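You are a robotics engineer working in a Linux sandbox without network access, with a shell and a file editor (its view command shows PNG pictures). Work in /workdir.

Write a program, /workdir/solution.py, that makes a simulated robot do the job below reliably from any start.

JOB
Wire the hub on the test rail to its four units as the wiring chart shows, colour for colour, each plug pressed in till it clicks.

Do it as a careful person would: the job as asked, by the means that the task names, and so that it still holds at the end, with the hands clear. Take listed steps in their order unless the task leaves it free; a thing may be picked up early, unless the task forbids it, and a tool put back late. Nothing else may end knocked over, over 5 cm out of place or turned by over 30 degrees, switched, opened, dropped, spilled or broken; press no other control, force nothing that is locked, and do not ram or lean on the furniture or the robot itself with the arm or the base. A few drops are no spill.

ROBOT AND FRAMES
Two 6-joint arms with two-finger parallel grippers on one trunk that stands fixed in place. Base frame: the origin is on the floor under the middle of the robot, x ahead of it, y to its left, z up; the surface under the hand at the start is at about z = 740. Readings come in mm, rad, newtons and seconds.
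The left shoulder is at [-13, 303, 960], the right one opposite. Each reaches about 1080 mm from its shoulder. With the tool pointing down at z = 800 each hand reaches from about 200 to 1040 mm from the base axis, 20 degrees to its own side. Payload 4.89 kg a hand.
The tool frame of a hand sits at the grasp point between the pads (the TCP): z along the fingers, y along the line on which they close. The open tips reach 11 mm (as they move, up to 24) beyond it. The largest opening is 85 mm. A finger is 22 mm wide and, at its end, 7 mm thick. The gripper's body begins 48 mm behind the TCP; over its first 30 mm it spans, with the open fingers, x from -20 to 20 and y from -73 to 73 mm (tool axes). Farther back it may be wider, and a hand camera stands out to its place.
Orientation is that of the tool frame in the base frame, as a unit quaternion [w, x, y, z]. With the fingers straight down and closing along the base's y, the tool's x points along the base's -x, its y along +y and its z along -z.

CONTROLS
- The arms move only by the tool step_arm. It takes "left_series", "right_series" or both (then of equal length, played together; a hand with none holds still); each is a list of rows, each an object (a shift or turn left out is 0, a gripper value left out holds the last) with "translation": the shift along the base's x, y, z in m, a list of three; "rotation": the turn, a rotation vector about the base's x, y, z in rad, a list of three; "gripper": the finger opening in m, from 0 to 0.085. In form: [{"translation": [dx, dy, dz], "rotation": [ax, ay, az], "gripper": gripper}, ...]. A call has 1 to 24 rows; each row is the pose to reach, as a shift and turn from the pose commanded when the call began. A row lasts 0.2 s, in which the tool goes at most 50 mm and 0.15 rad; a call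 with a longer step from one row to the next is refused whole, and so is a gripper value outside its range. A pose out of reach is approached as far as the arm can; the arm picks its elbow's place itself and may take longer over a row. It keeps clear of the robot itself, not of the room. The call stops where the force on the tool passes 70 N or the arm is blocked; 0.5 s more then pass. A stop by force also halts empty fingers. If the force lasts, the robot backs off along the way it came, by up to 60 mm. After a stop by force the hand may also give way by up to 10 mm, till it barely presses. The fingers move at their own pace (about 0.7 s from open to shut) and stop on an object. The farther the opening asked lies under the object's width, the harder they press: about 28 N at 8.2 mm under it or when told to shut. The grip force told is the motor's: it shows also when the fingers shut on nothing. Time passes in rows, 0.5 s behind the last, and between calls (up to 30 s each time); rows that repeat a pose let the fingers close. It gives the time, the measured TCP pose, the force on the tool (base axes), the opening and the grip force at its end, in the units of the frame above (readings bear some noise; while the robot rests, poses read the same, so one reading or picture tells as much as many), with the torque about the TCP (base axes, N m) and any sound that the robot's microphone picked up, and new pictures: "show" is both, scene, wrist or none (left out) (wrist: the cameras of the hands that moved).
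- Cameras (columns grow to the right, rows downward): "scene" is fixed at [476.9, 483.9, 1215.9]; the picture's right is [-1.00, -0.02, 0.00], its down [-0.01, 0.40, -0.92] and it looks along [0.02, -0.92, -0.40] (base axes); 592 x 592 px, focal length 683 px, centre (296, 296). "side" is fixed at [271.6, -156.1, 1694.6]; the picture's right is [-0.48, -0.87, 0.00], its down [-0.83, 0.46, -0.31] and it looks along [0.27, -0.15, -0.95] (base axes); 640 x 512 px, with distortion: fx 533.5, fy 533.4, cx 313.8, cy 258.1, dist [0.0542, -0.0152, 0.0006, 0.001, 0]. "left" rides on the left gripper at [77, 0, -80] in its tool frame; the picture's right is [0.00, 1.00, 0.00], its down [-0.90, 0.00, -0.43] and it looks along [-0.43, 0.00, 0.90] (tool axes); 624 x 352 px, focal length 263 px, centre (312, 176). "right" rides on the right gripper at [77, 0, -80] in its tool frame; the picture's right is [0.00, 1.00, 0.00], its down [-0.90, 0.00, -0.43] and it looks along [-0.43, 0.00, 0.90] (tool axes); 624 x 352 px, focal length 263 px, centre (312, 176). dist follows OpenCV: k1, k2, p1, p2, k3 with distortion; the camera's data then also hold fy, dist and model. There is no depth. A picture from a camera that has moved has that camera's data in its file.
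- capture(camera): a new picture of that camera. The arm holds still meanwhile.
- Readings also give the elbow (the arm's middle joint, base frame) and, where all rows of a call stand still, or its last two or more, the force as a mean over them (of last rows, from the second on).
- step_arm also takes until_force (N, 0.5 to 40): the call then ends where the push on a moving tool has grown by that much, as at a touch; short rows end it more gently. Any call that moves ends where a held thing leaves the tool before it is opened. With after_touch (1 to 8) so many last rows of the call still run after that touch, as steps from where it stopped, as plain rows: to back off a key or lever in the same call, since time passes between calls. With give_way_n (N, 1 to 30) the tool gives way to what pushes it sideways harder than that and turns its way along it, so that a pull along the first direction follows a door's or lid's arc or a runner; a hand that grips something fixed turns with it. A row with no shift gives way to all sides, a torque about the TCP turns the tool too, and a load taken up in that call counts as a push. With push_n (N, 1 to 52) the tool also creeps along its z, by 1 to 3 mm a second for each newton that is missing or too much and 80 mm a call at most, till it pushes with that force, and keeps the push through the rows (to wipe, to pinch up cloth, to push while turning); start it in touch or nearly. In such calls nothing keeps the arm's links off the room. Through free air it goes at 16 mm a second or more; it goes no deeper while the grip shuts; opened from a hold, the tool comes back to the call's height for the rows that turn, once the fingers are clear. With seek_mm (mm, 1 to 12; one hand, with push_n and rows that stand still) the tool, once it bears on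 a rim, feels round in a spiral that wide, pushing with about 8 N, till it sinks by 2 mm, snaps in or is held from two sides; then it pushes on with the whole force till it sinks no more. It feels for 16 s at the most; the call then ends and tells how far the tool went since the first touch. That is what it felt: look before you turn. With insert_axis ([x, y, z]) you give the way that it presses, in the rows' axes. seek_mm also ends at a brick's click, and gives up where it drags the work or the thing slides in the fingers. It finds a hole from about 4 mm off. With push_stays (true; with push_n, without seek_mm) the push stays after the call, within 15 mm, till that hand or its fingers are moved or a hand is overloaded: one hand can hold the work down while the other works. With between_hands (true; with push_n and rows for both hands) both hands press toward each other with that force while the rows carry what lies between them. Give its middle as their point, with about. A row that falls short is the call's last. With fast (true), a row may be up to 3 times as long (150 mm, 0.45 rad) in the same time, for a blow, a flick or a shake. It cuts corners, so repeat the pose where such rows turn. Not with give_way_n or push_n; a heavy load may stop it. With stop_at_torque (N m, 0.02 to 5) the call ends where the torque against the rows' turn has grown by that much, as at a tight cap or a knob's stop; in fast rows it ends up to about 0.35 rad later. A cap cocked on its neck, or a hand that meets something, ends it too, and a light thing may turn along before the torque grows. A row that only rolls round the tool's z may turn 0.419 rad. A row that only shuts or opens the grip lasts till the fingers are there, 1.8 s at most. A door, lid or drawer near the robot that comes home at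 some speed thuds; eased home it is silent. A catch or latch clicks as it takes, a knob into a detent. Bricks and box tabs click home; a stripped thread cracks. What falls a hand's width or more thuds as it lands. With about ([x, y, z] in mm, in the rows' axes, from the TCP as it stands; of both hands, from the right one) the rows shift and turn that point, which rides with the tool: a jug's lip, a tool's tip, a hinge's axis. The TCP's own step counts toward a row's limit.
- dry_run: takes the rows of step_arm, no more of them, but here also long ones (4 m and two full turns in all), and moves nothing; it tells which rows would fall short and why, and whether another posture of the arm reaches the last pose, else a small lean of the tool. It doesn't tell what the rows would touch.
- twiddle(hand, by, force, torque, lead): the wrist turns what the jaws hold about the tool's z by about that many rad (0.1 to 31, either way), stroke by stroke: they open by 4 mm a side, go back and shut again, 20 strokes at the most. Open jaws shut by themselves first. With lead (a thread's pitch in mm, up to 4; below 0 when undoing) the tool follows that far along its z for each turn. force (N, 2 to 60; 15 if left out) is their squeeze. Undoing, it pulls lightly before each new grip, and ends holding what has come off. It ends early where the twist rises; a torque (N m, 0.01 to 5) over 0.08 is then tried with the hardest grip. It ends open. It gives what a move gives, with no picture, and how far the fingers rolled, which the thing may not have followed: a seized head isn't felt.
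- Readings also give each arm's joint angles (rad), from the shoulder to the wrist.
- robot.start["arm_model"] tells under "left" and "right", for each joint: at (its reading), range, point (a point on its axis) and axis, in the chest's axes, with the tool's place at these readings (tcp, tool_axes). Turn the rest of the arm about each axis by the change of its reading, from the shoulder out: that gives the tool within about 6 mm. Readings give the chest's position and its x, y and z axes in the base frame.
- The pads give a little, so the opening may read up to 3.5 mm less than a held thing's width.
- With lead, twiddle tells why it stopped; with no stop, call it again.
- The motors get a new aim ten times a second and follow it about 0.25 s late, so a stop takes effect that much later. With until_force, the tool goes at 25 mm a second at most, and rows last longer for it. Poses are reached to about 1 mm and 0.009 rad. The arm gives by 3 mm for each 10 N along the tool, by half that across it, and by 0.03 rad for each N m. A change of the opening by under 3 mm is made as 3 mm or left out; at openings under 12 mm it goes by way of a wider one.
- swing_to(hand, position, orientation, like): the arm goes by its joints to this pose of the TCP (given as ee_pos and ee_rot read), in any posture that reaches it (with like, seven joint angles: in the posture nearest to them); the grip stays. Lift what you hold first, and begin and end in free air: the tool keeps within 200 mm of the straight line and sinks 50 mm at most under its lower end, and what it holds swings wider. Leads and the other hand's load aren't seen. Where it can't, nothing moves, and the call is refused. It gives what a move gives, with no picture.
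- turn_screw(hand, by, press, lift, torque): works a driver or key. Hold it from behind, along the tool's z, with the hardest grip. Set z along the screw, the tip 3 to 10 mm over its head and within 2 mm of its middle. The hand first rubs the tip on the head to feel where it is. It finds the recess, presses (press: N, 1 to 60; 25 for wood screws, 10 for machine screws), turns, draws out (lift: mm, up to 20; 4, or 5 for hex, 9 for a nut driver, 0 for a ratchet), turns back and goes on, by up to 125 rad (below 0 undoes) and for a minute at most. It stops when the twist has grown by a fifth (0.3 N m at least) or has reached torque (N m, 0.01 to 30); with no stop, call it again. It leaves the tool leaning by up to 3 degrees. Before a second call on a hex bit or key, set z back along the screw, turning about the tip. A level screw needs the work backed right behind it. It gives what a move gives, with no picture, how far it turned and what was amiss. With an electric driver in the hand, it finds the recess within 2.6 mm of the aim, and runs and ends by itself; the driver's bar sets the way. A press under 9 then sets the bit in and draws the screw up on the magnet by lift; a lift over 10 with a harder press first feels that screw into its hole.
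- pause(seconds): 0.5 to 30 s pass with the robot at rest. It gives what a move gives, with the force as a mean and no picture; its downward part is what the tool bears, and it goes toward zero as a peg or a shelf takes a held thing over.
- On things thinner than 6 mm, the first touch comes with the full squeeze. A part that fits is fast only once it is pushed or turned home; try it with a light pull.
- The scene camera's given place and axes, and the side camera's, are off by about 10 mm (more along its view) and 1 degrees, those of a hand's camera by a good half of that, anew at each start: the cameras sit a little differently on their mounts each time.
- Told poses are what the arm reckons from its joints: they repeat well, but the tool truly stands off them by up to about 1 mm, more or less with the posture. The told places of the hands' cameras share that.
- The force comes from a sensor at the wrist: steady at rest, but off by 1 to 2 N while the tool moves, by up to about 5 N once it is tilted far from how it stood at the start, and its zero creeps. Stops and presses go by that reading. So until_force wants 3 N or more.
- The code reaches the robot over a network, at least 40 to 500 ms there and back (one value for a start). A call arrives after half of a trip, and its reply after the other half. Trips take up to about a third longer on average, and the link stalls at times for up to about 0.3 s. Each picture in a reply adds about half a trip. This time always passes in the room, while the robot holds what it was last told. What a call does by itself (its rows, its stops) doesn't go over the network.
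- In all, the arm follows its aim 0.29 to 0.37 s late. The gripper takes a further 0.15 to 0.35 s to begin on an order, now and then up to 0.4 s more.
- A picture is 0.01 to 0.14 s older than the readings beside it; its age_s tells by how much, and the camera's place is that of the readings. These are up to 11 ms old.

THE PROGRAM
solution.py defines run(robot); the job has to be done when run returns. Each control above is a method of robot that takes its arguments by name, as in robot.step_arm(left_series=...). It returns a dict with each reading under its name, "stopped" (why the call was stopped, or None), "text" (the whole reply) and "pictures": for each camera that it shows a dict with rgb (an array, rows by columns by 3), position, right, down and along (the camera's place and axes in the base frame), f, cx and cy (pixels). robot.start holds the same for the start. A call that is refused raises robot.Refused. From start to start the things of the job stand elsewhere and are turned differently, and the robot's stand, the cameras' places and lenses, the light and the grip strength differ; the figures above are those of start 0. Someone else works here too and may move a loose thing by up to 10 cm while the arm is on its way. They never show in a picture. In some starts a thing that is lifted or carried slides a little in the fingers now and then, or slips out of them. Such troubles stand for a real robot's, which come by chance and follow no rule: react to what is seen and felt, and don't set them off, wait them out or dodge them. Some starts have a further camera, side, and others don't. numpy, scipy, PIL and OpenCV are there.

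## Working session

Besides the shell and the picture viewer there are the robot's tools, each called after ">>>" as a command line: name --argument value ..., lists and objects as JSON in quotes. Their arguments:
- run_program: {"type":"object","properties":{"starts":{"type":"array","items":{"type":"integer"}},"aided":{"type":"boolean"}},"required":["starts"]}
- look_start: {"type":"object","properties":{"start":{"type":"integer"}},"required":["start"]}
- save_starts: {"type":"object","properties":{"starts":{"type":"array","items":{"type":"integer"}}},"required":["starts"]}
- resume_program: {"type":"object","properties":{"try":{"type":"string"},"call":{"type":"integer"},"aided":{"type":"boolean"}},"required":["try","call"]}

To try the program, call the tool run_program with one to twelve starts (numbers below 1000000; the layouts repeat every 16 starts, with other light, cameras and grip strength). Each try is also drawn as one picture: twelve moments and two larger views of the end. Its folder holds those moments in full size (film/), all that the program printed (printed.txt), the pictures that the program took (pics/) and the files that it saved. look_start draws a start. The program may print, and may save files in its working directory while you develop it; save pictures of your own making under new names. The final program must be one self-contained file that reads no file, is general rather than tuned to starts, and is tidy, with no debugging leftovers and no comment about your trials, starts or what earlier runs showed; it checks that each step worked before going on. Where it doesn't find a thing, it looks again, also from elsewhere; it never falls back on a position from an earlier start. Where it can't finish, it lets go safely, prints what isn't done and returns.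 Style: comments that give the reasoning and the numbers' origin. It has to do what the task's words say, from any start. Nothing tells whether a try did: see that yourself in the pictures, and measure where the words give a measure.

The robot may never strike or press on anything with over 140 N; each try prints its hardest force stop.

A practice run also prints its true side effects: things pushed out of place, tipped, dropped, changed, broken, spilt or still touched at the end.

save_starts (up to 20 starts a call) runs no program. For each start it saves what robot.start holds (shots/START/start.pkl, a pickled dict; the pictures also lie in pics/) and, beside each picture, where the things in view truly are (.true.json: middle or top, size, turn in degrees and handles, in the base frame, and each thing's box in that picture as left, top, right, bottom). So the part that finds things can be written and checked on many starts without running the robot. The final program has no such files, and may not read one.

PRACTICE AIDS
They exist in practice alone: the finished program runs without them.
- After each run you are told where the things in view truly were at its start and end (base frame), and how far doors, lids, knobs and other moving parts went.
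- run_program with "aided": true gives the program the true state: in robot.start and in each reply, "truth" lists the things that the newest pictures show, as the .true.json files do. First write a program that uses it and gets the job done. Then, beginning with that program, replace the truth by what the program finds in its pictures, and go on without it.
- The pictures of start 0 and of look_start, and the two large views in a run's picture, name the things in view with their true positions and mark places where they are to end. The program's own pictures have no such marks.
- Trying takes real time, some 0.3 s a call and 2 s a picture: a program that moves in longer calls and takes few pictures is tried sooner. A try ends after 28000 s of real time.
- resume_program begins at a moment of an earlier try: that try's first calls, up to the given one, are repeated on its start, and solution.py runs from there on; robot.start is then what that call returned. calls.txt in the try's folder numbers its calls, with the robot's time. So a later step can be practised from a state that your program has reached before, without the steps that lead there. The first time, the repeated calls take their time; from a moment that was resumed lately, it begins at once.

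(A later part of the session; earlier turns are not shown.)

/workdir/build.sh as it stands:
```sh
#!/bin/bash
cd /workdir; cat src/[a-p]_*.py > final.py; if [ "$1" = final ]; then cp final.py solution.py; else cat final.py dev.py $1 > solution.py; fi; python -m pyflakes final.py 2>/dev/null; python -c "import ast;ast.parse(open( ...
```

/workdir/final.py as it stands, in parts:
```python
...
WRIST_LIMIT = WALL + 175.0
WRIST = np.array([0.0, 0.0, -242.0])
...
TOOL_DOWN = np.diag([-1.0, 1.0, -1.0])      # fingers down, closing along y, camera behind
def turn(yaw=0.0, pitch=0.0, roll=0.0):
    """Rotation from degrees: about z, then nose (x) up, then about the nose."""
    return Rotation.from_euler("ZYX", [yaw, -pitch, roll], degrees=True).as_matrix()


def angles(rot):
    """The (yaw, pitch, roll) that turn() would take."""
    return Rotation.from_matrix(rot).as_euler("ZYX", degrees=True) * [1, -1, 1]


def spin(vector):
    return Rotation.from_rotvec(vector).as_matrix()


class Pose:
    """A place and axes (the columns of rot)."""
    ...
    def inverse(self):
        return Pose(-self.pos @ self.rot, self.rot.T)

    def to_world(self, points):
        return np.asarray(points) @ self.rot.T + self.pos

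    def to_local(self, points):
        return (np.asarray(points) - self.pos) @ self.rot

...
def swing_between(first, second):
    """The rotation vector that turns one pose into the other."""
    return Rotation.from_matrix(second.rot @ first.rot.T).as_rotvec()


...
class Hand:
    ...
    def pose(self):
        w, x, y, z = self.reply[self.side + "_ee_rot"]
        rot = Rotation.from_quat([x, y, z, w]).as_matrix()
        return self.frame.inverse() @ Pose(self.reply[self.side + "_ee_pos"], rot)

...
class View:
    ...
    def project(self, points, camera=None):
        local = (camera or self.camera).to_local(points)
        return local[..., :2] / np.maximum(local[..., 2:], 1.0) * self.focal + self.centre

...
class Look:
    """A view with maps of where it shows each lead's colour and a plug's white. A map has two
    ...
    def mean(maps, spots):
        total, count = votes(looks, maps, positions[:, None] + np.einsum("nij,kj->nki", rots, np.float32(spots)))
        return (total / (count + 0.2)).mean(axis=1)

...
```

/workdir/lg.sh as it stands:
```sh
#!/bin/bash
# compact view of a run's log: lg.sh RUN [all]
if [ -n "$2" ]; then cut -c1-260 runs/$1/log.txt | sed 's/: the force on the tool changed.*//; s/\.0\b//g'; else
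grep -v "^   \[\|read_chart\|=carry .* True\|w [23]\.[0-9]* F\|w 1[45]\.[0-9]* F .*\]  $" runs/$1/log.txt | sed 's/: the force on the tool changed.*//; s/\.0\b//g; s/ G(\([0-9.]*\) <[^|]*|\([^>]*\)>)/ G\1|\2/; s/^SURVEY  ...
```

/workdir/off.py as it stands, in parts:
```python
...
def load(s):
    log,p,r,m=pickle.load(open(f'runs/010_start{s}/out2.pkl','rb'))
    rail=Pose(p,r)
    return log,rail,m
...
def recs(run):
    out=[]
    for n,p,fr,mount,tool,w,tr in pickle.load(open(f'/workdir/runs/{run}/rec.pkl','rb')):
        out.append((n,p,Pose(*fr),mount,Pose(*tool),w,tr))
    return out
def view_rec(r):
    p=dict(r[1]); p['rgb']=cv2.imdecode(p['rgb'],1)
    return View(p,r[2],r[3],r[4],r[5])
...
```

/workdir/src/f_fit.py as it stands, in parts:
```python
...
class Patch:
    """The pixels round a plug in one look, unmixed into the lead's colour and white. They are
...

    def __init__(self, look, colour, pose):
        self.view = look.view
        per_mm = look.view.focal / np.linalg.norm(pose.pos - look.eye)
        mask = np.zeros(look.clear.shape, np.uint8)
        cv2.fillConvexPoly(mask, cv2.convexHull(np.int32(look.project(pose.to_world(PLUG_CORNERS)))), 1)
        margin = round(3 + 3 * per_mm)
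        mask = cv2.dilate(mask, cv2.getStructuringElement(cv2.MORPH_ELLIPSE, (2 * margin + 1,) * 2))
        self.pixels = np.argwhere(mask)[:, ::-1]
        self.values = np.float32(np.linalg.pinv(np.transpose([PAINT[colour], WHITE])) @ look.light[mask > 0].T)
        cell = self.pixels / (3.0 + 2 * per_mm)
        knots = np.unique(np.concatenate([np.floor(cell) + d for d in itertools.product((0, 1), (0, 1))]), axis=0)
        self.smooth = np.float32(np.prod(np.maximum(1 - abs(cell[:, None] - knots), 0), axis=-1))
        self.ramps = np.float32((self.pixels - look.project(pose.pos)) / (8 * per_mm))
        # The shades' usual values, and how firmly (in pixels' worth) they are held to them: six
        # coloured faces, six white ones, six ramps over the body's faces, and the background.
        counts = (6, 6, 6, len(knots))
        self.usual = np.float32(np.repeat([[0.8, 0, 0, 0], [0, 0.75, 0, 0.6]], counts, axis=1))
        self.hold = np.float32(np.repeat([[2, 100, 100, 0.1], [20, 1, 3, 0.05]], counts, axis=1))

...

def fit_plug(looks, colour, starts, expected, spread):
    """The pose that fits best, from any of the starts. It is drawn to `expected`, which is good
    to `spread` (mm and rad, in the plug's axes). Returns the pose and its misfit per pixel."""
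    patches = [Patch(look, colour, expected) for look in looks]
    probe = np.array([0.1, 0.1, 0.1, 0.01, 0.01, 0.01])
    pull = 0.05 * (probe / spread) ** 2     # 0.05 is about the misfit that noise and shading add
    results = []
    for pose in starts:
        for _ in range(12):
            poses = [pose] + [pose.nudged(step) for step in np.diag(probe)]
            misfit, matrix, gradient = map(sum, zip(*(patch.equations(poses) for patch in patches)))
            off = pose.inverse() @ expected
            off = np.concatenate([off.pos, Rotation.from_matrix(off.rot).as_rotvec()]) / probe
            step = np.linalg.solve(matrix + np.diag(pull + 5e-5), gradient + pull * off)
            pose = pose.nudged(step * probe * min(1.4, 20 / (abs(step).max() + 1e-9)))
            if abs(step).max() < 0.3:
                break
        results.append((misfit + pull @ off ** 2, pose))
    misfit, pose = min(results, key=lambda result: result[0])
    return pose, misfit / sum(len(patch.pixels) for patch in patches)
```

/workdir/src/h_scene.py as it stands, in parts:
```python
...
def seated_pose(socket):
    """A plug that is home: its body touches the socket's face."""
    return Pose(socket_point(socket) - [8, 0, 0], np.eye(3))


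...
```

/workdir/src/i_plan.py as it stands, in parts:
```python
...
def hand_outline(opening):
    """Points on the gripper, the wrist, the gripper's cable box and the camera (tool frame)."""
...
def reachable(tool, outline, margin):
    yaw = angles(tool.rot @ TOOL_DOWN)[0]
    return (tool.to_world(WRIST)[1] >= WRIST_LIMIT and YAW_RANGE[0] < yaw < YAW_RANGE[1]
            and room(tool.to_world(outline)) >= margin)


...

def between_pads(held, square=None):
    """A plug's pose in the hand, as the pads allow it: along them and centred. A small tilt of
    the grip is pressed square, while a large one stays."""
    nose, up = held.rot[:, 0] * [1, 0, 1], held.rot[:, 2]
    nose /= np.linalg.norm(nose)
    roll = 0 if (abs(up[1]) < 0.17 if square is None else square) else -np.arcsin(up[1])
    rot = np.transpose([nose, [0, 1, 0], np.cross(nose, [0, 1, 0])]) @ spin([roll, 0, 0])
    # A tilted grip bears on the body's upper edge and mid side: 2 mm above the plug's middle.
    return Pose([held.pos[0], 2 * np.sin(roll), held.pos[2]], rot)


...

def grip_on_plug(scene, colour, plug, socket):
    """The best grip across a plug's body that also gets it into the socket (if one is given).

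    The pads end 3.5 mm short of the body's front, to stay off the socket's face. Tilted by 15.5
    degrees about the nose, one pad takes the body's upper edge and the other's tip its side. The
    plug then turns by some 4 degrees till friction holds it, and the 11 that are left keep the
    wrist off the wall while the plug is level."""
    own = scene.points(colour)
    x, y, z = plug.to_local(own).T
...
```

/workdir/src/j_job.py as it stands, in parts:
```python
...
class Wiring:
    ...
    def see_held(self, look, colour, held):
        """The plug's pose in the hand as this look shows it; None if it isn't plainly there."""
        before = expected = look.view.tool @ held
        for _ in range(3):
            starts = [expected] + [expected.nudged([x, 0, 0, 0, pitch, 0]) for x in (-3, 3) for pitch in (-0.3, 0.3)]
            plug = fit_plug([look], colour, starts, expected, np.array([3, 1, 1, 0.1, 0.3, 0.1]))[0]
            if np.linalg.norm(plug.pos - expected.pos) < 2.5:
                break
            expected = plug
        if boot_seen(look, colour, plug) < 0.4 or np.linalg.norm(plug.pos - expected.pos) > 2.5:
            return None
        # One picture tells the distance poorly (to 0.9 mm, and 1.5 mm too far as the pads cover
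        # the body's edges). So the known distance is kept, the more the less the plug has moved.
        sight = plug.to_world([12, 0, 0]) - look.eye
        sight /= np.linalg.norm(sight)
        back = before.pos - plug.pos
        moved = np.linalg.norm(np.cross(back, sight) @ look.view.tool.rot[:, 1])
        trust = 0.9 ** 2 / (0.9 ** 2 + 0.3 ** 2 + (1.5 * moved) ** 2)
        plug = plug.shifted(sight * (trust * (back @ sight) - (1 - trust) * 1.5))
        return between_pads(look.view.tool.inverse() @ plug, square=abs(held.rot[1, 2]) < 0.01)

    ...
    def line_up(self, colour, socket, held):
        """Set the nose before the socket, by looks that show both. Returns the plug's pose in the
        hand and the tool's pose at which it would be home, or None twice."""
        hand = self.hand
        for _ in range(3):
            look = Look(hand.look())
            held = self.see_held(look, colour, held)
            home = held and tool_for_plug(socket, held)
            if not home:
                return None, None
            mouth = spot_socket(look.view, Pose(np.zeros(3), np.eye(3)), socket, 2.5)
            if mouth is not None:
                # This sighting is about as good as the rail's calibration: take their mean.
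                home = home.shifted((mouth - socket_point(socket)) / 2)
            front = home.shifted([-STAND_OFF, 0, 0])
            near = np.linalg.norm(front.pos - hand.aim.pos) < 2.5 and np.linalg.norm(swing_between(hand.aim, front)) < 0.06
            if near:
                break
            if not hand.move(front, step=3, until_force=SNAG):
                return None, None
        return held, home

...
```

View /workdir/v/a.png

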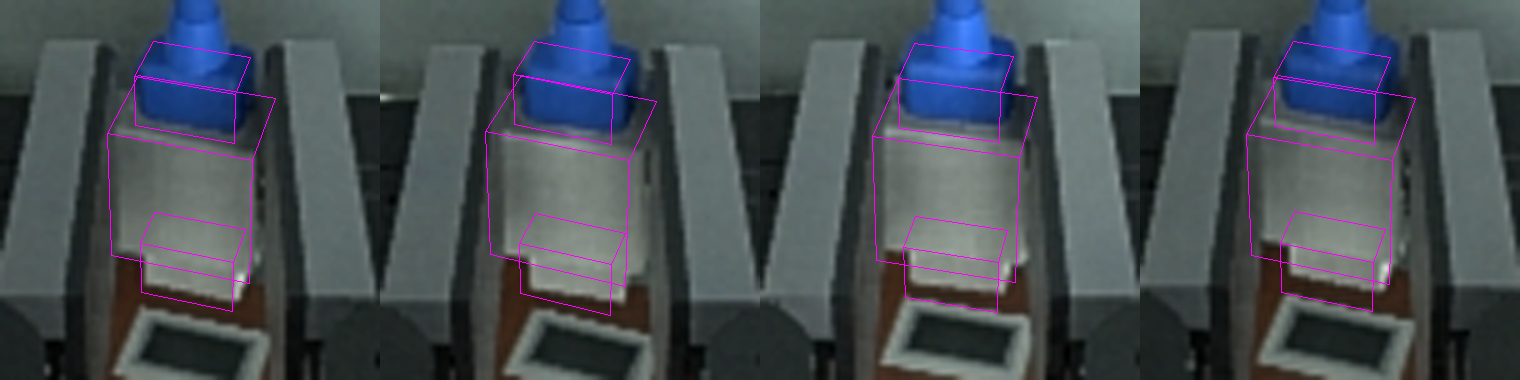

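```bash
cd /workdir && python - <<'E'
s=open('src/f_fit.py').read()
s=s.replace('''    def __init__(self, look, colour, pose):
        self.view = look.view
        per_mm = look.view.focal / np.linalg.norm(pose.pos - look.eye)''','''    def __init__(self, look, colour, pose, band):
        self.view = look.view
        per_mm = look.view.focal / np.linalg.norm(pose.pos - look.eye)''')
s=s.replace('''        self.pixels = np.argwhere(mask)[:, ::-1]
''','''        if band:
            mask[:, abs(np.arange(mask.shape[1]) - look.project(pose.pos)[0]) > band * per_mm] = 0
        self.pixels = np.argwhere(mask)[:, ::-1]
''')
s=s.replace("def fit_plug(looks, colour, starts, expected, spread):","def fit_plug(looks, colour, starts, expected, spread, band=None):").replace("Patch(look, colour, expected) for","Patch(look, colour, expected, band) for")
s=s.replace('''    to `spread` (mm and rad, in the plug's axes). Returns the pose and its misfit per pixel."""''','''    to `spread` (mm and rad, in the plug's axes). With `band`, only the columns within so many mm
    of the plug's middle count. Returns the pose and its misfit per pixel."""''')
open('src/f_fit.py','w').write(s)
E
cat > t13.py <<'E'
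from off import *
import sys
for run in sys.argv[1:]:
    R=recs(run); rows={}
    for r in R:
        if not 14<r[5]<17: continue
        t=max((t for t in r[6] if 'lead plug' in t['name']),key=lambda t:-np.linalg.norm(r[2].to_local(t['centre'])-r[4].pos))
        c=r[2].to_local(t['centre']); col=t['name'].split()[0]
        tilted=angles(r[4].rot@TOOL_DOWN)[2]<-9
        h=r[4].to_local(c); 
        held=between_pads(Pose(h,TOOL_DOWN@turn(0,-2,12*tilted)))
        look=Look(view_rec(r)); e=r[4]@held
        out=[]
        for band in (None,7,6.3):
            p=fit_plug([look],col,[e],e,np.array([3,1,1,.1,.3,.1]),band)[0]
            q=r[4].inverse()@p; a=angles(TOOL_DOWN@q.rot)
            out.append([*(q.pos-held.pos),a[0],angles(p.rot)[1]-(t['tilt']-90),a[2]])
        rows.setdefault(tilted,[]).append(out)
        if tilted: print('  ',r[0],r[5],np.round([o[5] for o in out],1),end='')
    print()
    for k,v in rows.items():
        v=np.array(v)
        for b in range(3): print(run,k,len(v),b,v[:,b].mean(0).round(1),v[:,b].std(0).round(1))
E
python t13.py 018_start0 019_start0 019_start19
```

```text
   368 15.6 [8.1 8.7 8.9]   622 15.6 [7.7 8.  8. ]   633 15.6 [6.7 7.5 7.5]   646 15.2 [5.1 6.  6.2]   735 15.6 [8.  9.4 9.6]   790 15.6 [ 8.3  9.5 10.2]
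018_start0 False 26 0 [-0.8  0.5  1.2  0.9  0.4  2.8] [0.3 0.3 0.3 0.6 0.4 1.1]
018_start0 False 26 1 [-0.6  0.8  1.   2.  -0.4  4.1] [0.6 0.3 0.5 1.1 1.8 1.6]
018_start0 False 26 2 [-0.4  0.7  0.9  1.5 -0.7  4.2] [0.6 0.3 0.4 0.8 1.9 1.3]
018_start0 True 6 0 [-0.4 -0.1  0.5 -0.   0.2  7.3] [0.6 0.2 0.2 0.1 0.5 1.1]
018_start0 True 6 1 [-0.2 -0.1  0.3 -0.1 -0.   8.2] [0.5 0.2 0.1 0.1 0.5 1.2]
018_start0 True 6 2 [-0.2 -0.1  0.3  0.  -0.1  8.4] [0.5 0.2 0.2 0.1 0.4 1.4]
   288 15.6 [14.4 12.1 12.2]
019_start0 False 7 0 [-0.8  0.2  1.1 -0.2  0.3  0.2] [0.4 0.1 0.3 0.5 0.6 1.1]
019_start0 False 7 1 [-1.   0.3  1.2  0.1  0.3  0.6] [0.4 0.1 0.3 0.5 0.5 1.2]
019_start0 False 7 2 [-0.9  0.3  1.1  0.1  0.2  0.8] [0.4 0.1 0.3 0.5 0.6 1.2]
019_start0 True 1 0 [-0.5  0.3  0.4  0.2  0.6 14.4] [0. 0. 0. 0. 0. 0.]
019_start0 True 1 1 [-0.4  0.2  0.4 -0.1  0.3 12.1] [0. 0. 0. 0. 0. 0.]
019_start0 True 1 2 [-0.5  0.2  0.4 -0.2  0.3 12.2] [0. 0. 0. 0. 0. 0.]
   292 15.7 [18.1 17.5 16.1]   303 15.7 [17.7 16.7 15.9]   315 15.7 [14.9 14.  12.8]   327 15.7 [13.9 12.2 12.1]   337 15.7 [13.1 12.1 10.8]   349 15.1 [13.1 10.6 10.6]   385 15.7 [18.9 18.3 16.6]   387 15.7 [18.4 17.5 17.8]   397 15.7 [18.  17.2 17.4]   409 15.7 [16.1 15.1 13.8]   419 15.7 [15.6 13.8 13.7]   429 15.7 [15.4 14.2 12.5]   441 15.7 [14.6 13.9 12.5]   443 15.7 [14.6 13.8 12.3]   480 16.0 [18.2 20.  18.6]   491 16.0 [17.9 16.9 16.6]
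019_start19 False 8 0 [ 0.7  0.6  1.6  1.1 -0.2  0.6] [0.5 0.2 0.3 0.5 2.1 0.9]
019_start19 False 8 1 [0.5 0.4 1.7 0.4 0.3 0.4] [0.2 0.2 0.3 0.2 0.4 1.2]
019_start19 False 8 2 [ 0.6  0.4  1.6  0.3 -0.1  0.5] [0.3 0.2 0.3 0.2 1.  1.1]
019_start19 True 16 0 [ 1.   0.6  0.6  0.9  0.  16.1] [0.4 0.2 0.2 0.3 0.4 1.9]
019_start19 True 16 1 [ 0.8  0.5  0.7  0.5  0.8 15.2] [0.4 0.2 0.3 0.2 3.1 2.5]
019_start19 True 16 2 [ 0.9  0.5  0.5  0.5  0.7 14.4] [0.3 0.2 0.3 0.3 3.2 2.5]
```

```bash
cd /workdir && python - <<'E'
s=open('src/f_fit.py').read()
s=s.replace("pose, band):","pose):").replace('''        if band:
            mask[:, abs(np.arange(mask.shape[1]) - look.project(pose.pos)[0]) > band * per_mm] = 0
''','').replace(", band=None):","):").replace("expected, band) for","expected) for").replace(''' With `band`, only the columns within so many mm
    of the plug's middle count.''','')
open('src/f_fit.py','w').write(s)
E
cat > top.py <<'E'
# top.py RUN LOOK... : mosaic of looks
from off import *
import sys
R=recs(sys.argv[1]); ims=[cv2.imdecode(R[int(i)][1]['rgb'],1)[...,::-1] for i in sys.argv[2:]]
ims=[np.uint8(np.clip(i*(150/np.median(i)),0,255)) for i in ims]
if len(ims)%2: ims.append(ims[0]*0)
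cv2.imwrite('v/a.png',np.vstack([np.hstack(ims[i:i+2]) for i in range(0,len(ims),2)]))
E
python - <<'E'
from off import *
R=recs('019_start19')
last=None
for i,r in enumerate(R):
    for t in r[6] or []:
        if t['name']=='red lead plug' and abs(t['centre'][1]+252)<3 and t['centre'][2]>780:
            k=(tuple(t['centre']),t['yaw'],t['tilt'])
            if k!=last: print(i,r[0],k)
            last=k
print([(i,R[i][4].pos.round(0).tolist()) for i in range(140,147)])
E
```

```text
37 82 ((760.0, -253.0, 794.0), -90.0, 90)
38 96 ((778.0, -252.0, 794.0), -90.0, 90)
46 113 ((778.0, -251.0, 794.0), -96.0, 90)
[(140, [-15.0, 11.0, 188.0]), (141, [-0.0, 160.0, 188.0]), (142, [-165.0, 190.0, 188.0]), (143, [-226.0, 70.0, 188.0]), (144, [-145.0, -50.0, 188.0]), (145, [-215.0, -140.0, 188.0]), (146, [-0.0, -140.0, 188.0])]
```

```bash
cd /workdir && python - <<'E'
s=open('src/i_plan.py').read()
a=s.index('def between_pads('); b=s.index('def grip_on_plug(')
s=s[:a]+'''def between_pads(held):
    """A plug's pose in the hand, as the pads allow it: along them and centred."""
    nose = held.rot[:, 0] * [1, 0, 1]
    nose /= np.linalg.norm(nose)
    roll = -np.arcsin(held.rot[1, 2])
    rot = np.transpose([nose, [0, 1, 0], np.cross(nose, [0, 1, 0])]) @ spin([roll, 0, 0])
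    # A tilted grip bears on the body's upper edge and mid side: 2 mm above the plug's middle.
    return Pose([held.pos[0], 2 * np.sin(roll), held.pos[2]], rot)


def tool_for_plug(socket, held):
    """The tool's pose with the held plug home in the socket, or None if there is none.

    The slot easily turns a plug toward square with the pads, but not away from it, and a picture
    may show 4 degrees too much. So the tool leans that much less than the picture asks. Near the
    wall it may have to lean more, by up to the slot's play of 2.5 degrees."""
    first = np.clip(-np.degrees(np.arcsin(held.rot[1, 2])), -4, 4)
    for roll in np.arange(first, min(first, -2.5) - 0.01, -0.25):
        tool = seated_pose(socket) @ Pose(np.zeros(3), turn(roll=roll)) @ held.inverse()
        if tool.to_world(WRIST)[1] >= WRIST_LIMIT:
            return tool if reachable(tool, hand_outline(15), -0.5) else None
    return None


'''+s[b:]
open('src/i_plan.py','w').write(s)
s=open('src/j_job.py').read()
s=s.replace("look.view.tool.inverse() @ plug, square=abs(held.rot[1, 2]) < 0.01)","look.view.tool.inverse() @ plug)")
s=s.replace("< 2.5 and np.linalg.norm(swing_between(hand.aim, front)) < 0.06","< 2.5 and np.linalg.norm(swing_between(hand.aim, front)) < 0.08")
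open('src/j_job.py','w').write(s)
E
cat > t12.py <<'E'
from off import *
for r in (0,2,-6,8,9,12,15.5,18):
    h=between_pads(Pose([-6.5,0,23],TOOL_DOWN@turn(0,-2,r)))
    print(r,[ (lambda t: t and angles(t.rot@TOOL_DOWN).round(1).tolist())(tool_for_plug(so,h)) for so in ('HUB 1','TELEMETRY')])
import json
for s in range(16):
    T=json.load(open(glob.glob(f'shots/{s}/pics/*scene*.true.json')[0]))
    T=T if isinstance(T,list) else T.get('things',T)
    print(s,[(t['name'][0],t['foot_top_z']) for t in T if 'lead plug' in t['name'] and t['foot_top_z'][1]>751])
E
python t12.py; ./build.sh
```

```text
0 [[0.0, 2.0, 0.0], None]
2 [[-0.0, 2.0, 0.0], None]
-6 [[-0.1, 2.0, 2.0], None]
8 [[0.1, 2.0, -4.0], None]
9 [[0.2, 2.0, -5.0], [0.4, 2.0, -11.0]]
12 [[0.3, 2.0, -8.0], [0.4, 2.0, -11.0]]
15.5 [[0.4, 2.0, -11.5], [0.4, 2.0, -11.5]]
18 [[0.5, 1.9, -14.0], [0.5, 1.9, -14.0]]
0 []
1 []
2 []
3 []
4 []
5 []
6 [('b', [739.0, 753.0]), ('b', [739.0, 758.0])]
7 []
8 []
9 []
10 []
11 []
12 []
13 []
14 []
15 []
```

>>> run_program --starts '[1,2,4,5,12,14]' --aided true

```text
start 1: the program ran to its end; ended at 858 s after 357 calls; force stops 0; side effects: none; picture: runs/020_start1/film.png
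truly, at the start (base frame, mm): red signal lead middle [532.0, -321.0, 743.0]; red lead plug middle [628.0, -312.0, 745.0], turned -99.0 degrees; red lead plug middle [621.0, -360.0, 745.0], turned -99.0 degrees; yellow signal lead middle [446.0, -145.0, 744.0]; yellow lead plug middle [535.0, -106.0, 745.0], turned -79.0 degrees; yellow lead plug middle [540.0, -151.0, 745.0], turned -79.0 degrees; green signal lead middle [570.0, -392.0, 743.0]; green lead plug middle [668.0, -409.0, 745.0], turned -125.0 degrees; green lead plug middle [641.0, -448.0, 745.0], turned -125.0 degrees; blue signal lead middle [523.0, -156.0, 743.0]; blue lead plug middle [620.0, -142.0, 745.0], turned -97.0 degrees; blue lead plug middle [612.0, -190.0, 745.0], turned -96.0 degrees; tail servo middle [587.0, 78.0, 762.0], turned 0.0 degrees; tail servo middle [587.0, 130.0, 762.0], turned 0.0 degrees; servo arm middle [487.0, 181.0, 759.0], turned -90.0 degrees; thumb nut middle [487.0, 235.0, 764.0], turned -90.0 degrees
truly, at the end (base frame, mm): red signal lead middle [613.0, -156.0, 779.0]; red lead plug middle [679.0, -252.0, 794.0], turned -94.0 degrees; red lead plug middle [679.0, -65.0, 794.0], turned -89.0 degrees; yellow signal lead middle [592.0, -217.0, 779.0]; yellow lead plug middle [679.0, -145.0, 794.0], turned -87.0 degrees; yellow lead plug middle [679.0, -287.0, 794.0], turned -90.0 degrees; green signal lead middle [596.0, -312.0, 777.0]; green lead plug middle [679.0, -220.0, 794.0], turned -86.0 degrees; green lead plug middle [679.0, -394.0, 794.0], turned -95.0 degrees; blue signal lead middle [592.0, -397.0, 779.0]; blue lead plug middle [679.0, -321.0, 794.0], turned -88.0 degrees; blue lead plug middle [678.0, -474.0, 794.0], turned -93.0 degrees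; wiring chart middle [855.0, -181.0, 873.0], turned -92.0 degrees; servo arm middle [487.0, 289.0, 759.0], turned -90.0 degrees; thumb nut middle [487.0, 235.0, 764.0], turned -90.0 degrees; clamp bar middle [487.0, 385.0, 746.0], turned -90.0 degrees

start 2: the program ran to its end; ended at 1103 s after 468 calls; force stops 0; side effects: none; picture: runs/020_start2/film.png
truly, at the start (base frame, mm): red signal lead middle [534.0, -329.0, 743.0]; red lead plug middle [631.0, -334.0, 745.0], turned -107.0 degrees; red lead plug middle [617.0, -380.0, 745.0], turned -107.0 degrees; yellow signal lead middle [468.0, -126.0, 743.0]; yellow lead plug middle [551.0, -76.0, 745.0], turned -73.0 degrees; yellow lead plug middle [565.0, -121.0, 745.0], turned -73.0 degrees; green signal lead middle [565.0, -418.0, 743.0]; green lead plug middle [660.0, -432.0, 745.0], turned -113.0 degrees; green lead plug middle [641.0, -476.0, 745.0], turned -113.0 degrees; blue signal lead middle [572.0, -210.0, 743.0]; blue lead plug middle [667.0, -193.0, 745.0], turned -94.0 degrees; blue lead plug middle [664.0, -240.0, 745.0], turned -94.0 degrees; tail servo middle [587.0, 78.0, 762.0], turned 0.0 degrees; tail servo middle [587.0, 130.0, 762.0], turned 0.0 degrees; servo arm middle [487.0, 181.0, 759.0], turned -90.0 degrees; thumb nut middle [487.0, 235.0, 764.0], turned -90.0 degrees
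truly, at the end (base frame, mm): red signal lead middle [609.0, -157.0, 785.0]; red lead plug middle [679.0, -252.0, 794.0], turned -91.0 degrees; red lead plug middle [679.0, -65.0, 794.0], turned -90.0 degrees; yellow signal lead middle [608.0, -218.0, 776.0]; yellow lead plug middle [679.0, -286.0, 794.0], turned -91.0 degrees; yellow lead plug middle [679.0, -145.0, 794.0], turned -89.0 degrees; green signal lead middle [596.0, -306.0, 782.0]; green lead plug middle [679.0, -219.0, 794.0], turned -90.0 degrees; green lead plug middle [679.0, -395.0, 794.0], turned -91.0 degrees; blue signal lead middle [592.0, -397.0, 781.0]; blue lead plug middle [679.0, -321.0, 794.0], turned -90.0 degrees; blue lead plug middle [679.0, -475.0, 794.0], turned -90.0 degrees; wiring chart middle [851.0, -282.0, 873.0], turned -93.0 degrees; servo arm middle [487.0, 289.0, 759.0], turned -90.0 degrees; thumb nut middle [487.0, 235.0, 764.0], turned -90.0 degrees; clamp bar middle [487.0, 385.0, 746.0], turned -90.0 degrees

start 4: the program ran to its end; ended at 1173 s after 424 calls; force stops 0; side effects: none; picture: runs/020_start4/film.png
truly, at the start (base frame, mm): red signal lead middle [541.0, -344.0, 744.0]; red lead plug middle [607.0, -273.0, 745.0], turned -57.0 degrees; red lead plug middle [633.0, -314.0, 745.0], turned -57.0 degrees; yellow signal lead middle [525.0, -117.0, 743.0]; yellow lead plug middle [620.0, -99.0, 745.0], turned -94.0 degrees; yellow lead plug middle [617.0, -147.0, 745.0], turned -94.0 degrees; green signal lead middle [477.0, -363.0, 743.0]; green lead plug middle [567.0, -396.0, 745.0], turned -124.0 degrees; green lead plug middle [539.0, -437.0, 745.0], turned -126.0 degrees; blue signal lead middle [578.0, -215.0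, 743.0]; blue lead plug middle [668.0, -179.0, 745.0], turned -83.0 degrees; blue lead plug middle [674.0, -227.0, 745.0], turned -83.0 degrees; tail servo middle [587.0, 78.0, 762.0], turned 0.0 degrees; tail servo middle [587.0, 130.0, 762.0], turned 0.0 degrees; servo arm middle [487.0, 181.0, 759.0], turned -90.0 degrees; thumb nut middle [487.0, 235.0, 764.0], turned -90.0 degrees
truly, at the end (base frame, mm): red signal lead middle [618.0, -138.0, 784.0]; red lead plug middle [678.0, -251.0, 794.0], turned -98.0 degrees; red lead plug middle [679.0, -65.0, 794.0], turned -90.0 degrees; yellow signal lead middle [608.0, -216.0, 776.0]; yellow lead plug middle [678.0, -286.0, 794.0], turned -95.0 degrees; yellow lead plug middle [679.0, -145.0, 794.0], turned -89.0 degrees; green signal lead middle [596.0, -305.0, 782.0]; green lead plug middle [679.0, -219.0, 794.0], turned -89.0 degrees; green lead plug middle [679.0, -394.0, 794.0], turned -94.0 degrees; blue signal lead middle [592.0, -398.0, 782.0]; blue lead plug middle [679.0, -321.0, 794.0], turned -89.0 degrees; blue lead plug middle [679.0, -475.0, 794.0], turned -91.0 degrees; wiring chart middle [834.0, -210.0, 873.0], turned -89.0 degrees; servo arm middle [487.0, 289.0, 759.0], turned -90.0 degrees; thumb nut middle [487.0, 235.0, 764.0], turned -90.0 degrees; clamp bar middle [487.0, 385.0, 746.0], turned -90.0 degrees

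start 5: the program ran to its end; ended at 993 s after 401 calls; force stops 0; side effects: none; picture: runs/020_start5/film.png
truly, at the start (base frame, mm): red signal lead middle [554.0, -285.0, 743.0]; red lead plug middle [649.0, -272.0, 745.0], turned -99.0 degrees; red lead plug middle [645.0, -320.0, 745.0], turned -97.0 degrees; yellow signal lead middle [462.0, -86.0, 743.0]; yellow lead plug middle [557.0, -97.0, 745.0], turned -111.0 degrees; yellow lead plug middle [540.0, -142.0, 745.0], turned -111.0 degrees; green signal lead middle [485.0, -421.0, 743.0]; green lead plug middle [580.0, -408.0, 745.0], turned -96.0 degrees; green lead plug middle [575.0, -456.0, 745.0], turned -96.0 degrees; blue signal lead middle [498.0, -233.0, 744.0]; blue lead plug middle [586.0, -189.0, 745.0], turned -77.0 degrees; blue lead plug middle [593.0, -237.0, 745.0], turned -77.0 degrees; tail servo middle [587.0, 78.0, 762.0], turned 0.0 degrees; tail servo middle [587.0, 130.0, 762.0], turned 0.0 degrees; servo arm middle [487.0, 181.0, 759.0], turned -90.0 degrees; thumb nut middle [487.0, 235.0, 764.0], turned -90.0 degrees
truly, at the end (base frame, mm): red signal lead middle [598.0, -169.0, 778.0]; red lead plug middle [678.0, -66.0, 793.0], turned -83.0 degrees; red lead plug middle [679.0, -253.0, 794.0], turned -90.0 degrees; yellow signal lead middle [411.0, -93.0, 743.0]; yellow lead plug middle [502.0, -104.0, 745.0], turned -108.0 degrees; yellow lead plug middle [500.0, -121.0, 745.0], turned -96.0 degrees; green signal lead middle [597.0, -306.0, 776.0]; green lead plug middle [679.0, -219.0, 794.0], turned -89.0 degrees; green lead plug middle [679.0, -394.0, 794.0], turned -93.0 degrees; blue signal lead middle [425.0, -193.0, 743.0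]; blue lead plug middle [510.0, -136.0, 745.0], turned -77.0 degrees; blue lead plug middle [525.0, -239.0, 745.0], turned -101.0 degrees; wiring chart middle [857.0, -241.0, 873.0], turned -88.0 degrees; tail servo middle [587.0, 78.0, 762.0], turned 0.0 degrees; servo arm middle [487.0, 289.0, 759.0], turned -90.0 degrees; thumb nut middle [487.0, 235.0, 764.0], turned -90.0 degrees
Not done: no way was found to go on - still empty: AIRSPEED, HUB 3, HUB 4, TELEMETRY

start 12: the program ran to its end; ended at 947 s after 374 calls; force stops 0; side effects: none; picture: runs/020_start12/film.png
truly, at the start (base frame, mm): red signal lead middle [556.0, -302.0, 743.0]; red lead plug middle [652.0, -296.0, 745.0], turned -100.0 degrees; red lead plug middle [643.0, -343.0, 745.0], turned -100.0 degrees; yellow signal lead middle [488.0, -135.0, 743.0]; yellow lead plug middle [572.0, -81.0, 745.0], turned -66.0 degrees; yellow lead plug middle [574.0, -114.0, 745.0], turned -60.0 degrees; green signal lead middle [640.0, -368.0, 743.0]; green lead plug middle [715.0, -308.0, 745.0], turned -103.0 degrees; green lead plug middle [704.0, -355.0, 745.0], turned -103.0 degrees; blue signal lead middle [533.0, -228.0, 743.0]; blue lead plug middle [623.0, -203.0, 745.0], turned -90.0 degrees; blue lead plug middle [630.0, -249.0, 745.0], turned -90.0 degrees; tail servo middle [637.0, 78.0, 762.0], turned 0.0 degrees; servo arm middle [537.0, 181.0, 759.0], turned -90.0 degrees; tail servo middle [637.0, 130.0, 762.0], turned 0.0 degrees; thumb nut middle [537.0, 235.0, 764.0], turned -90.0 degrees
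truly, at the end (base frame, mm): red signal lead middle [663.0, -159.0, 778.0]; red lead plug middle [729.0, -252.0, 794.0], turned -91.0 degrees; red lead plug middle [728.0, -66.0, 794.0], turned -85.0 degrees; yellow signal lead middle [657.0, -219.0, 778.0]; yellow lead plug middle [729.0, -287.0, 794.0], turned -90.0 degrees; yellow lead plug middle [728.0, -146.0, 794.0], turned -85.0 degrees; green signal lead middle [655.0, -321.0, 781.0]; green lead plug middle [729.0, -218.0, 794.0], turned -91.0 degrees; green lead plug middle [729.0, -395.0, 794.0], turned -91.0 degrees; blue signal lead middle [643.0, -399.0, 779.0]; blue lead plug middle [729.0, -321.0, 794.0], turned -87.0 degrees; blue lead plug middle [729.0, -475.0, 794.0], turned -91.0 degrees; wiring chart middle [881.0, -181.0, 873.0], turned -90.0 degrees; servo arm middle [537.0, 289.0, 759.0], turned -90.0 degrees; thumb nut middle [537.0, 235.0, 764.0], turned -90.0 degrees; clamp bar middle [537.0, 385.0, 746.0], turned -90.0 degrees

start 14: the program ran to its end; ended at 942 s after 388 calls; force stops 0; side effects: none; picture: runs/020_start14/film.png
truly, at the start (base frame, mm): red signal lead middle [512.0, -332.0, 744.0]; red lead plug middle [604.0, -338.0, 745.0], turned -110.0 degrees; red lead plug middle [599.0, -381.0, 745.0], turned -107.0 degrees; yellow signal lead middle [474.0, -35.0, 743.0]; yellow lead plug middle [566.0, -65.0, 745.0], turned -122.0 degrees; yellow lead plug middle [540.0, -106.0, 745.0], turned -122.0 degrees; green signal lead middle [424.0, -390.0, 743.0]; green lead plug middle [511.0, -413.0, 745.0], turned -117.0 degrees; green lead plug middle [509.0, -433.0, 745.0], turned -107.0 degrees; blue signal lead middle [521.0,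 -255.0, 745.0]; blue lead plug middle [600.0, -197.0, 745.0], turned -68.0 degrees; blue lead plug middle [614.0, -243.0, 745.0], turned -67.0 degrees; tail servo middle [587.0, 78.0, 762.0], turned 0.0 degrees; tail servo middle [587.0, 130.0, 762.0], turned 0.0 degrees; servo arm middle [487.0, 181.0, 759.0], turned -90.0 degrees; thumb nut middle [487.0, 235.0, 764.0], turned -90.0 degrees
truly, at the end (base frame, mm): red signal lead middle [598.0, -160.0, 777.0]; red lead plug middle [679.0, -66.0, 794.0], turned -86.0 degrees; red lead plug middle [679.0, -253.0, 794.0], turned -91.0 degrees; yellow signal lead middle [607.0, -216.0, 776.0]; yellow lead plug middle [678.0, -286.0, 794.0], turned -96.0 degrees; yellow lead plug middle [679.0, -145.0, 794.0], turned -89.0 degrees; green signal lead middle [596.0, -306.0, 781.0]; green lead plug middle [679.0, -219.0, 794.0], turned -90.0 degrees; green lead plug middle [679.0, -395.0, 794.0], turned -90.0 degrees; blue signal lead middle [592.0, -396.0, 781.0]; blue lead plug middle [679.0, -321.0, 794.0], turned -90.0 degrees; blue lead plug middle [678.0, -474.0, 794.0], turned -94.0 degrees; wiring chart middle [871.0, -260.0, 873.0], turned -90.0 degrees; servo arm middle [487.0, 289.0, 759.0], turned -90.0 degrees; thumb nut middle [487.0, 235.0, 764.0], turned -90.0 degrees; clamp bar middle [487.0, 385.0, 746.0], turned -90.0 degrees
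```

```bash
cd /workdir; cp final.py keep/final_020.py; cat > sm.py <<'E'
# one line a run: the sequence of actions
import sys,glob,re
for d in sorted(sum((glob.glob(f'/workdir/runs/{a}_start*') for a in sys.argv[1:]),[])):
    out=[];last=None
    try: L=open(d+'/log.txt').read().split('\n')
    except: continue
    for l in L:
        if l.startswith('SURVEY') and 'LOST' in l: out.append('LOST')
        elif l.startswith(' >free_plug'): out.append('free:'+l.split()[2][0]); last='free'
        elif l.startswith(' >drag'):
            if last!='free': out.append('d')
            last=None
        elif l.startswith(' >wire'):
            m=re.search(r'\d+ +(\w+) <.*?> (\w+ ?\d?) G\(([\d.]+)',l); out.append('%s>%s%s'%(m[1][0],m[2][:1]+m[2].strip()[-1] if 'HUB' in m[2] else m[2][:3],'(%s)'%m[3] if float(m[3])>2.5 else ''))
        elif '=press' in l:
            f=max([int(x.split(':')[1]) for x in l.split() if ':' in x and x[0] in '-0123456789']+[0])
            out[-1]+=('!' if 'CLICK' in l else 'x')+(str(f) if f>16 and 'CLICK' in l else '')
        elif '=carry' in l and 'False' in l: out[-1]+='[carry]'
        elif '=line_up' in l and 'None' in l: out[-1]+='[line]'
        elif '=pick_plug' in l and 'None' in l: out[-1]+='[pick]'
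        elif l.startswith(' >topple'): out.append('topple')
        elif l.startswith(' >') and not l.startswith(' >put_back'): out.append(l.split()[0][1:])
        elif 'pop' in l.split()[-1:] or 'thud' in l: out.append(l.split()[-1].upper())
        elif '!!' in l: out.append('LEANT')
        elif 'Traceback' in l: out.append('CRASH')
    print(d.split('/')[-1],' '.join(out),L[-2][9:13] if len(L)>1 else '')
E
python sm.py 020; ./lg.sh 020_start5 all | grep -A1 "SURVEY\|>drag\|>free" | grep -v "^--\|call .* w \|SURVEY" | cut -c1-200 | sed 's/,5|/|/g; s/,-\?0,-\?0>/>/g'
```

```text
020_start1 d d d r>H2! r>REC! g>H1! g>COM! y>AIR! free:y y>H3! b>TEL[carry] b>TEL! b>H4! 419.
020_start12 d d d r>H2! r>REC! y>AIR! y>H3! g>H1! free:g free:g g>COM! free:b b>TEL! b>H4! 461.
020_start14 d d y>AIR! y>H3! r>H2! d free:r r>REC! d free:g g>H1! g>COMx! b>TEL! b>H4! 476.
020_start2 d d d d y>AIR! d d y>H3! r>H2! r>RECxxxxxx r>REC! g>H1! g>COM! b>TEL! b>H4! 555.
020_start4 d d d d y>AIR! d y>H3! r>H2! free:r d free:r r>REC! g>COM! g>H1x! b>TEL! b>H4! 532.
020_start5 d d d d y>AIR[line] g>H1! g>COM! r>H2! free:r free:r POP LOST d d r>REC! free:r d free:r r>H2[line] r>H2! 525.
   [r [<-42.5,-50.2|-7> <-39.2,-1.8|-8>]] [y [<-147.3,127.7|-21> <-129.9,172.5|-21>]] [g [<-108.2,-138.1|-7> <-113.3,-185.6|-6>]] [b [<-94.9,32.1,6.2|12,-3,0>
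 >drag 17 G(1 <-286.9,204.5,26.6|73,30,0>) <7.8,89.3,0|21>
   [r [<-42.5,-50.2|-7> <-39.3,-1.9|-9>]] [y [<-175.3,184.5|-8> <-179.9,134.5|-9>]] [g [<-108.2,-138.1|-7> <-113.5,-185.8|-6>]] [b [<-95.1,32.2,6.4|12,-4,1> <
 >drag 35 G(1.2 <-252,18.6,26.6|-74,-30,-0>) <-90.7,9.4,0|-12>
   [r [<-42.6,-50.3|-7> <-39.2,-2.1|-8>]] [y [<-175.4,184.2|-8> <-180.1,134|-10>]] [g [<-108.3,-138.2|-6> <-113.5,-185.8|-6>]] [b [<-180.8,32|-12> <-17
 >drag 53 G(0.8 <-197.4,-10,26.3|90,15,0>) <-138.4,19.2,0|4>
   [r [<-177.4,-36.9|-4> <-179.3,16.1|-2>]] [y [<-175.4,184.5|-8> <-180.1,134.2|-9>]] [g [<-108.2,-138.2|-7> <-113.4,-185.8|-6>]] [b [<-180.7,32.5|-12>
 >drag 71 G(1.2 <-264.7,-143.9,26.6|86,-30,0>) <-87.2,68.5,0|7>
   [r [<-177.6,-37|-4> <-179.4,15.8|-2>]] [y [<-175.4,184.2|-8> <-180.2,134|-9>]] [g [<-185.1,-165.3|-18> <-182.9,-113.4,6.6|-16,0,-2>]] [b [<-180.9,32.2,6|-12,-1,-1
   [r [<-177.4,-37|-4> <-179.2,15.9|-2>]] [y [<-153.9,218|4> <-179.4,133|-14>]] [g [<-184.9,-165.2|-18> <-182.9,-113.6|-16>]] [b [<-180.8,32.4|-12> <-1
   [r [<-177.5,-36.9|-4> <-178.5,15.9,6.4|-2,2,0>]] [y [<-154.1,218|4> <-179.5,133|-14>]] [g [<-199.9,-94.8,6.8|-96,-4,1>]] [b [<-182.8,32.9,6.4|-12,2,1> <-173.3,80.8|-11>]
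   [r [<-177.4,-36.8|-4> <-179,16|-2>]] [y [<-153.7,218.1|4> <-179.3,133|-14>]] [b [<-180.9,32.5|-12> <-173.2,80.8|-11>]]
   [r [<-10.1,33.5,4.6|0,-4,65>]] [y [<-154,217.9|4> <-179.4,133.1|-14>]] [b [<-173.2,80.8|-11> <-180.6,33.3|-11>]]
 >free_plug 208  red <-10.1,33.5,4.6|0,-4,65>
 >drag 208 G(2.3 <-53.6,15.9,67.7|6,15,-0>) <-175.1,-58.6,0|-0>
   [r [<-10.1,31.1,4.8|-10,-1,68>]] [y [<-153.9,218|4> <-179.4,133|-14>]] [b [<-173.2,80.8|-11> <-180.7,33.2|-11>]]
 >free_plug 224  red <-10.1,31.1,4.8|-10,-1,68>
 >drag 224 G(2.7 <-60.7,13.8,71.2|7,-15,0>) <-169.8,-54,0|10>
   [r [<-14.5,1.5,7.2|-0,-5,1>]] [y [<-153.8,218|4> <-179.3,133|-14>]] [b [<-173.2,80.8|-11> <-181.8,33.7,3.8|-11,-14,2>]]
 >drag 240 G(1.5 <-166.1,40.3,26.6|64,30,0>) <-162.8,-8.3,0|13>
   [r [<-169,45.2,6.1|9,-3,-0> <-155.5,-23.1|-2>]] [y [<-178.9,133|-14>]] [b [<-190.9,16.4|-17> <-172.9,80.9|-11>]]
 >drag 258 G(0.6 <-276.2,154.8,26.3|-20,-15,0>) <-31.3,91,0|13>
   [r [<-169.3,45.1|9> <-156,-23|-2>]] [y [<-153.8,218|4> <-179.4,133.1|-14>]] [b [<-191.2,16.3|-17> <-173.2,80.8|-11>]]
   [r [<-200.6,23.9,8.3|-99,-4,12>]] [y [<-169.7,134.1|-17> <-154.4,218.4|6>]] [b [<-173.6,80.9|-11> <-180.9,41.7,6.2|-9,-2,2>]]
 >free_plug 302  red <-200.6,23.9,8.3|-99,-4,12>
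 >drag 302 G(1.9 <-189.1,101.1,26.3|83,15,0>) <3.8,235,0|45>
   [r [<-189.9,123.8,10.5|-95,-9,15>]] [y [<-160.2,216.6|-2> <-169.2,180.4|3>]] [b [<-162.9,117.6|24>]]
 >drag 319 G(1.2 <-318.1,79.9,26.6|-78,-30,0>) <-39.8,-64.4,0|-12>
   [r [<-198.2,119,8.7|-99,-8,12>]] [y [<-160.3,216.5|-2> <-168.8,180.2|3>]] [b [<-181.5,102.6|22> <-180.7,143.2,6|19,1,-1>]]
 >free_plug 337  red <-198.2,119,8.7|-99,-8,12>
 >drag 337 G(4 <-185.3,228.5,26.6|77,30,0>) <69.3,121,0|45>
   [r [<-179.9,55.2,6.9|-80,-4,-1>]] [y [<-185.1,165.8|-17> <-187.2,149.6|-6>]] [b [<-163,31.2|-11> <-177.4,133.5|12>]]
   [r [<-178.7,54.3,7.1|-80,-5,-1>]] [y [<-185.1,165.9|-17> <-187.3,149.5|-6>]] [b [<-162.9,30.8|-11> <-177.1,133.7|12>]]
```

```bash
cd /workdir && ./lg.sh 020_start2 all | grep -A17 -m1 ">wire.*RECEIVER" | cut -c1-140; echo; ./lg.sh 020_start1 all | grep -A9 -m1 ">wire.*TELEM" | cut -c1-140; echo; ./lg.sh 020_start5 all | grep -A7 -m1 ">wire.*AIRS" | cut -c1-140;  ./lg.sh 020_start5 all | grep -A7  ">wire.*HUB 2" | cut -c1-140
```

```text
 >wire 220  red <-149.9,-100.7,5|-80,-0,0> RECEIVER G(1.5 <-149.5,-89.2,27.9|-79,12,-6>)
    call 228 t 569.90 <-149.8,-89.4,26.9|-78,12,-6> w 15.20 F [1.1, -0.6, -0.3]  
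  =pick_plug 228 <-6.3,0.2,23.8|-0,-12,-6>
  =carry 230 True
  =line_up 231 [<-5.6,0.2,23.9|0,-12,-5> <-18.3,205.3,76.6|0,12,-1>]
  =press 239 miss -6.6:3 -5.9:5 -5.6:10 -5.4:14 yz [-0, 0.1] [-1.3, 2.3] w 15.20
  =line_up 241 [<-5.5,0.1,23.9|0,-12,-4> <-18.5,205.1,76.4|0,12,-0>]
  =press 249 miss -6.7:3 -6.3:5 -6.2:9 -5.9:13 yz [-0.2, 0.9] [-1.2, 2.4] w 15.20
  =line_up 251 [<-5.5,0.2,23.9|0,-12,-4> <-18.4,205,76.4|0,12,-0>]
  =press 259 miss -6.6:3 -6:6 -5.7:9 -5.5:15 yz [0.1, -0.5] [-1.8, 1.9] w 15.20
  =line_up 261 [<-5.5,0.1,23.7|0,-14,-4> <-18.9,204.9,76.1|0,14,0>]
  =press 270 miss -7:2 -6.2:5 -5.8:8 -5.7:13 -5.5:17 yz [0.6, 0.2] [0.5, 0.8] w 15.20
  =line_up 272 [<-5.5,0.1,23.6|0,-13,-4> <-18.7,205,76|0,13,-0>]
  =press 279 miss -7.1:3 -7:8 -6.8:14 yz [0.2, 0.4] [-1.3, 2.6] w 15.20
  =line_up 281 [<-5.4,0.1,23.6|0,-13,-4> <-18.7,204.9,76.1|0,13,-0>]
  =press 291 miss -7.6:2 -6.9:3 -6.4:6 -6.1:10 -5.9:14 -5.6:17 -5.5:21 yz [-0, 0.5] [-0.3, 1.4] w 15.20
 >put_back 292 G(1.5 <-149.5,-89.2,27.9|-79,12,-6>)
SURVEY call 306 looks 91 t 733.30 cpu 5 seated 3  0.83 0.65 0.61

 >wire 275  blue <-175.1,73.6,5|6,-0,0> TELEMETRY G(2.1 <-183,79.4,28.7|7,2,-16>)
    call 283 t 693.10 <-183,78.3,27.7|7,2,-15> w 15.60 F [-0.4, -0.9, 0.8]  
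  =pick_plug 283 <-6.3,0.5,23.7|0,-2,-15>
    call 284 t 696.40 <-183.1,78.2,96.4|7,2,-15> w 0.00 F [-1, -0.8, 0.1]  8 : the held thing left the tool; the comma 
  =carry 284 False
SURVEY call 294 looks 98 t 715.10 cpu 2 seated 6  0.56 0.67 0.61 0.52 0.74 0.65
   [b [<-175.3,122.1,5|6,-0,0> <-168.6,71.3,5|7,-0,0>]]
 >wire 294  blue <-168.6,71.3,5|7,-0,0> TELEMETRY G(2.1 <-176.7,76.9,28.7|8,2,-16>)
    call 302 t 732.50 <-176.7,76.1,27.7|8,2,-16> w 15.90 F [-0.6, -0.9, 1.1]  
  =pick_plug 302 <-6.5,0.5,23.9|0,-2,-16>

 >wire 89  yellow <-180.2,134,5|-9,-0,0> AIRSPEED G(0.1 <-187.4,135.2,24.7|-9,2,0>)
    call 97 t 254.40 <-185.5,135.7,24.9|-9,2,0> w 15.20 F [-0, -0.1, 0.9]  
  =pick_plug 97 <-5.7,-0,20.2|0,-2,0>
  =carry 99 True
  =line_up 100 [None None]
 >put_back 100 G(0.1 <-187.4,135.2,24.7|-9,2,0>)
SURVEY call 113 looks 45 t 300.90 cpu 6 seated 0  
   [r [<-177.4,-37,5|-4,-0,0> <-179.2,15.9,5|-2,-0,0>]] [y [<-153.9,218,5|4,-0,0> <-179.4,133,5|-14,-0,0>]] [g [<-184.9,-165.2,5|-18,-0,0> <
 >wire 176  red <-177.4,-36.8,5|-4,-0,0> HUB 2 G(0.1 <-184.7,-36.3,24.7|-4,2,0>)
    call 184 t 466.20 <-184.7,-35.5,24.9|-4,2,0> w 14.80 F [-0.2, 0.3, 1]  
  =pick_plug 184 <-7.4,-0,20.2|0,-2,0>
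  =carry 186 True
  =line_up 187 [<-7.5,0,20.1|-0,-0,-1> <-15.6,17,74.3|-0,0,0>]
  =press 198 CLICK -6.1:4 -5.8:6 -5.6:9 -4.2:10 -3.5:12 -2.7:14 0.3:9 yz [0.1, 0.3] [-1.2, -0] w 14.80
SURVEY call 208 looks 72 t 516.40 cpu 5 seated 3  0.61 0.60 0.58
   [r [<-10.1,33.5,4.6|0,-4,65>]] [y [<-154,217.9,5|4,-0,0> <-179.4,133.1,5|-14,-0,0>]] [b [<-173.2,80.8,5|-11,-0,0> <-180.6,33.3,5|-11,-0,0
--
 >wire 354  red <-179.9,55.2,6.9|-80,-4,-1> HUB 2 G(0.1 <-180.6,61.1,25.1|-80,-2,-1>)
    call 362 t 891.10 <-181.1,62.4,25.1|-80,-2,-1> w 15.20 F [-0.1, 0.4, 0.4]  
  =pick_plug 362 <-6.9,0,17.8|0,-3,-1>
  =carry 364 True
  =line_up 365 [None None]
 >put_back 365 G(0.1 <-180.6,61.1,25.1|-80,-2,-1>)
    call 368 t 918.30 <-180.6,60.6,26.3|-80,-2,-1> w 15.20 F [0, 0.4, 0.7]  10 
SURVEY call 378 looks 139 t 938.60 cpu 6 seated 3  0.62 0.57 0.39
--
 >wire 378  red <-178.7,54.3,7.1|-80,-5,-1> HUB 2 G(0.1 <-179.4,60.2,25.2|-80,-3,-1>)
    call 386 t 961.00 <-179.5,60.8,25.4|-80,-2,-1> w 14.80 F [0.1, 0.1, 0.7]  
  =pick_plug 386 <-6.3,0,18|-0,-3,-1>
  =carry 388 True
  =line_up 389 [<-6,0,18.4|0,0,-1> <-13.9,17,72.7|-0,-0,-0>]
  =press 399 CLICK -7.9:3 -7.1:4 -6.7:6 -6:8 -4.5:10 -3.8:13 -0.6:8 yz [0.3, 1] [0.7, -0.4] w 14.80
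END real 525.13
```

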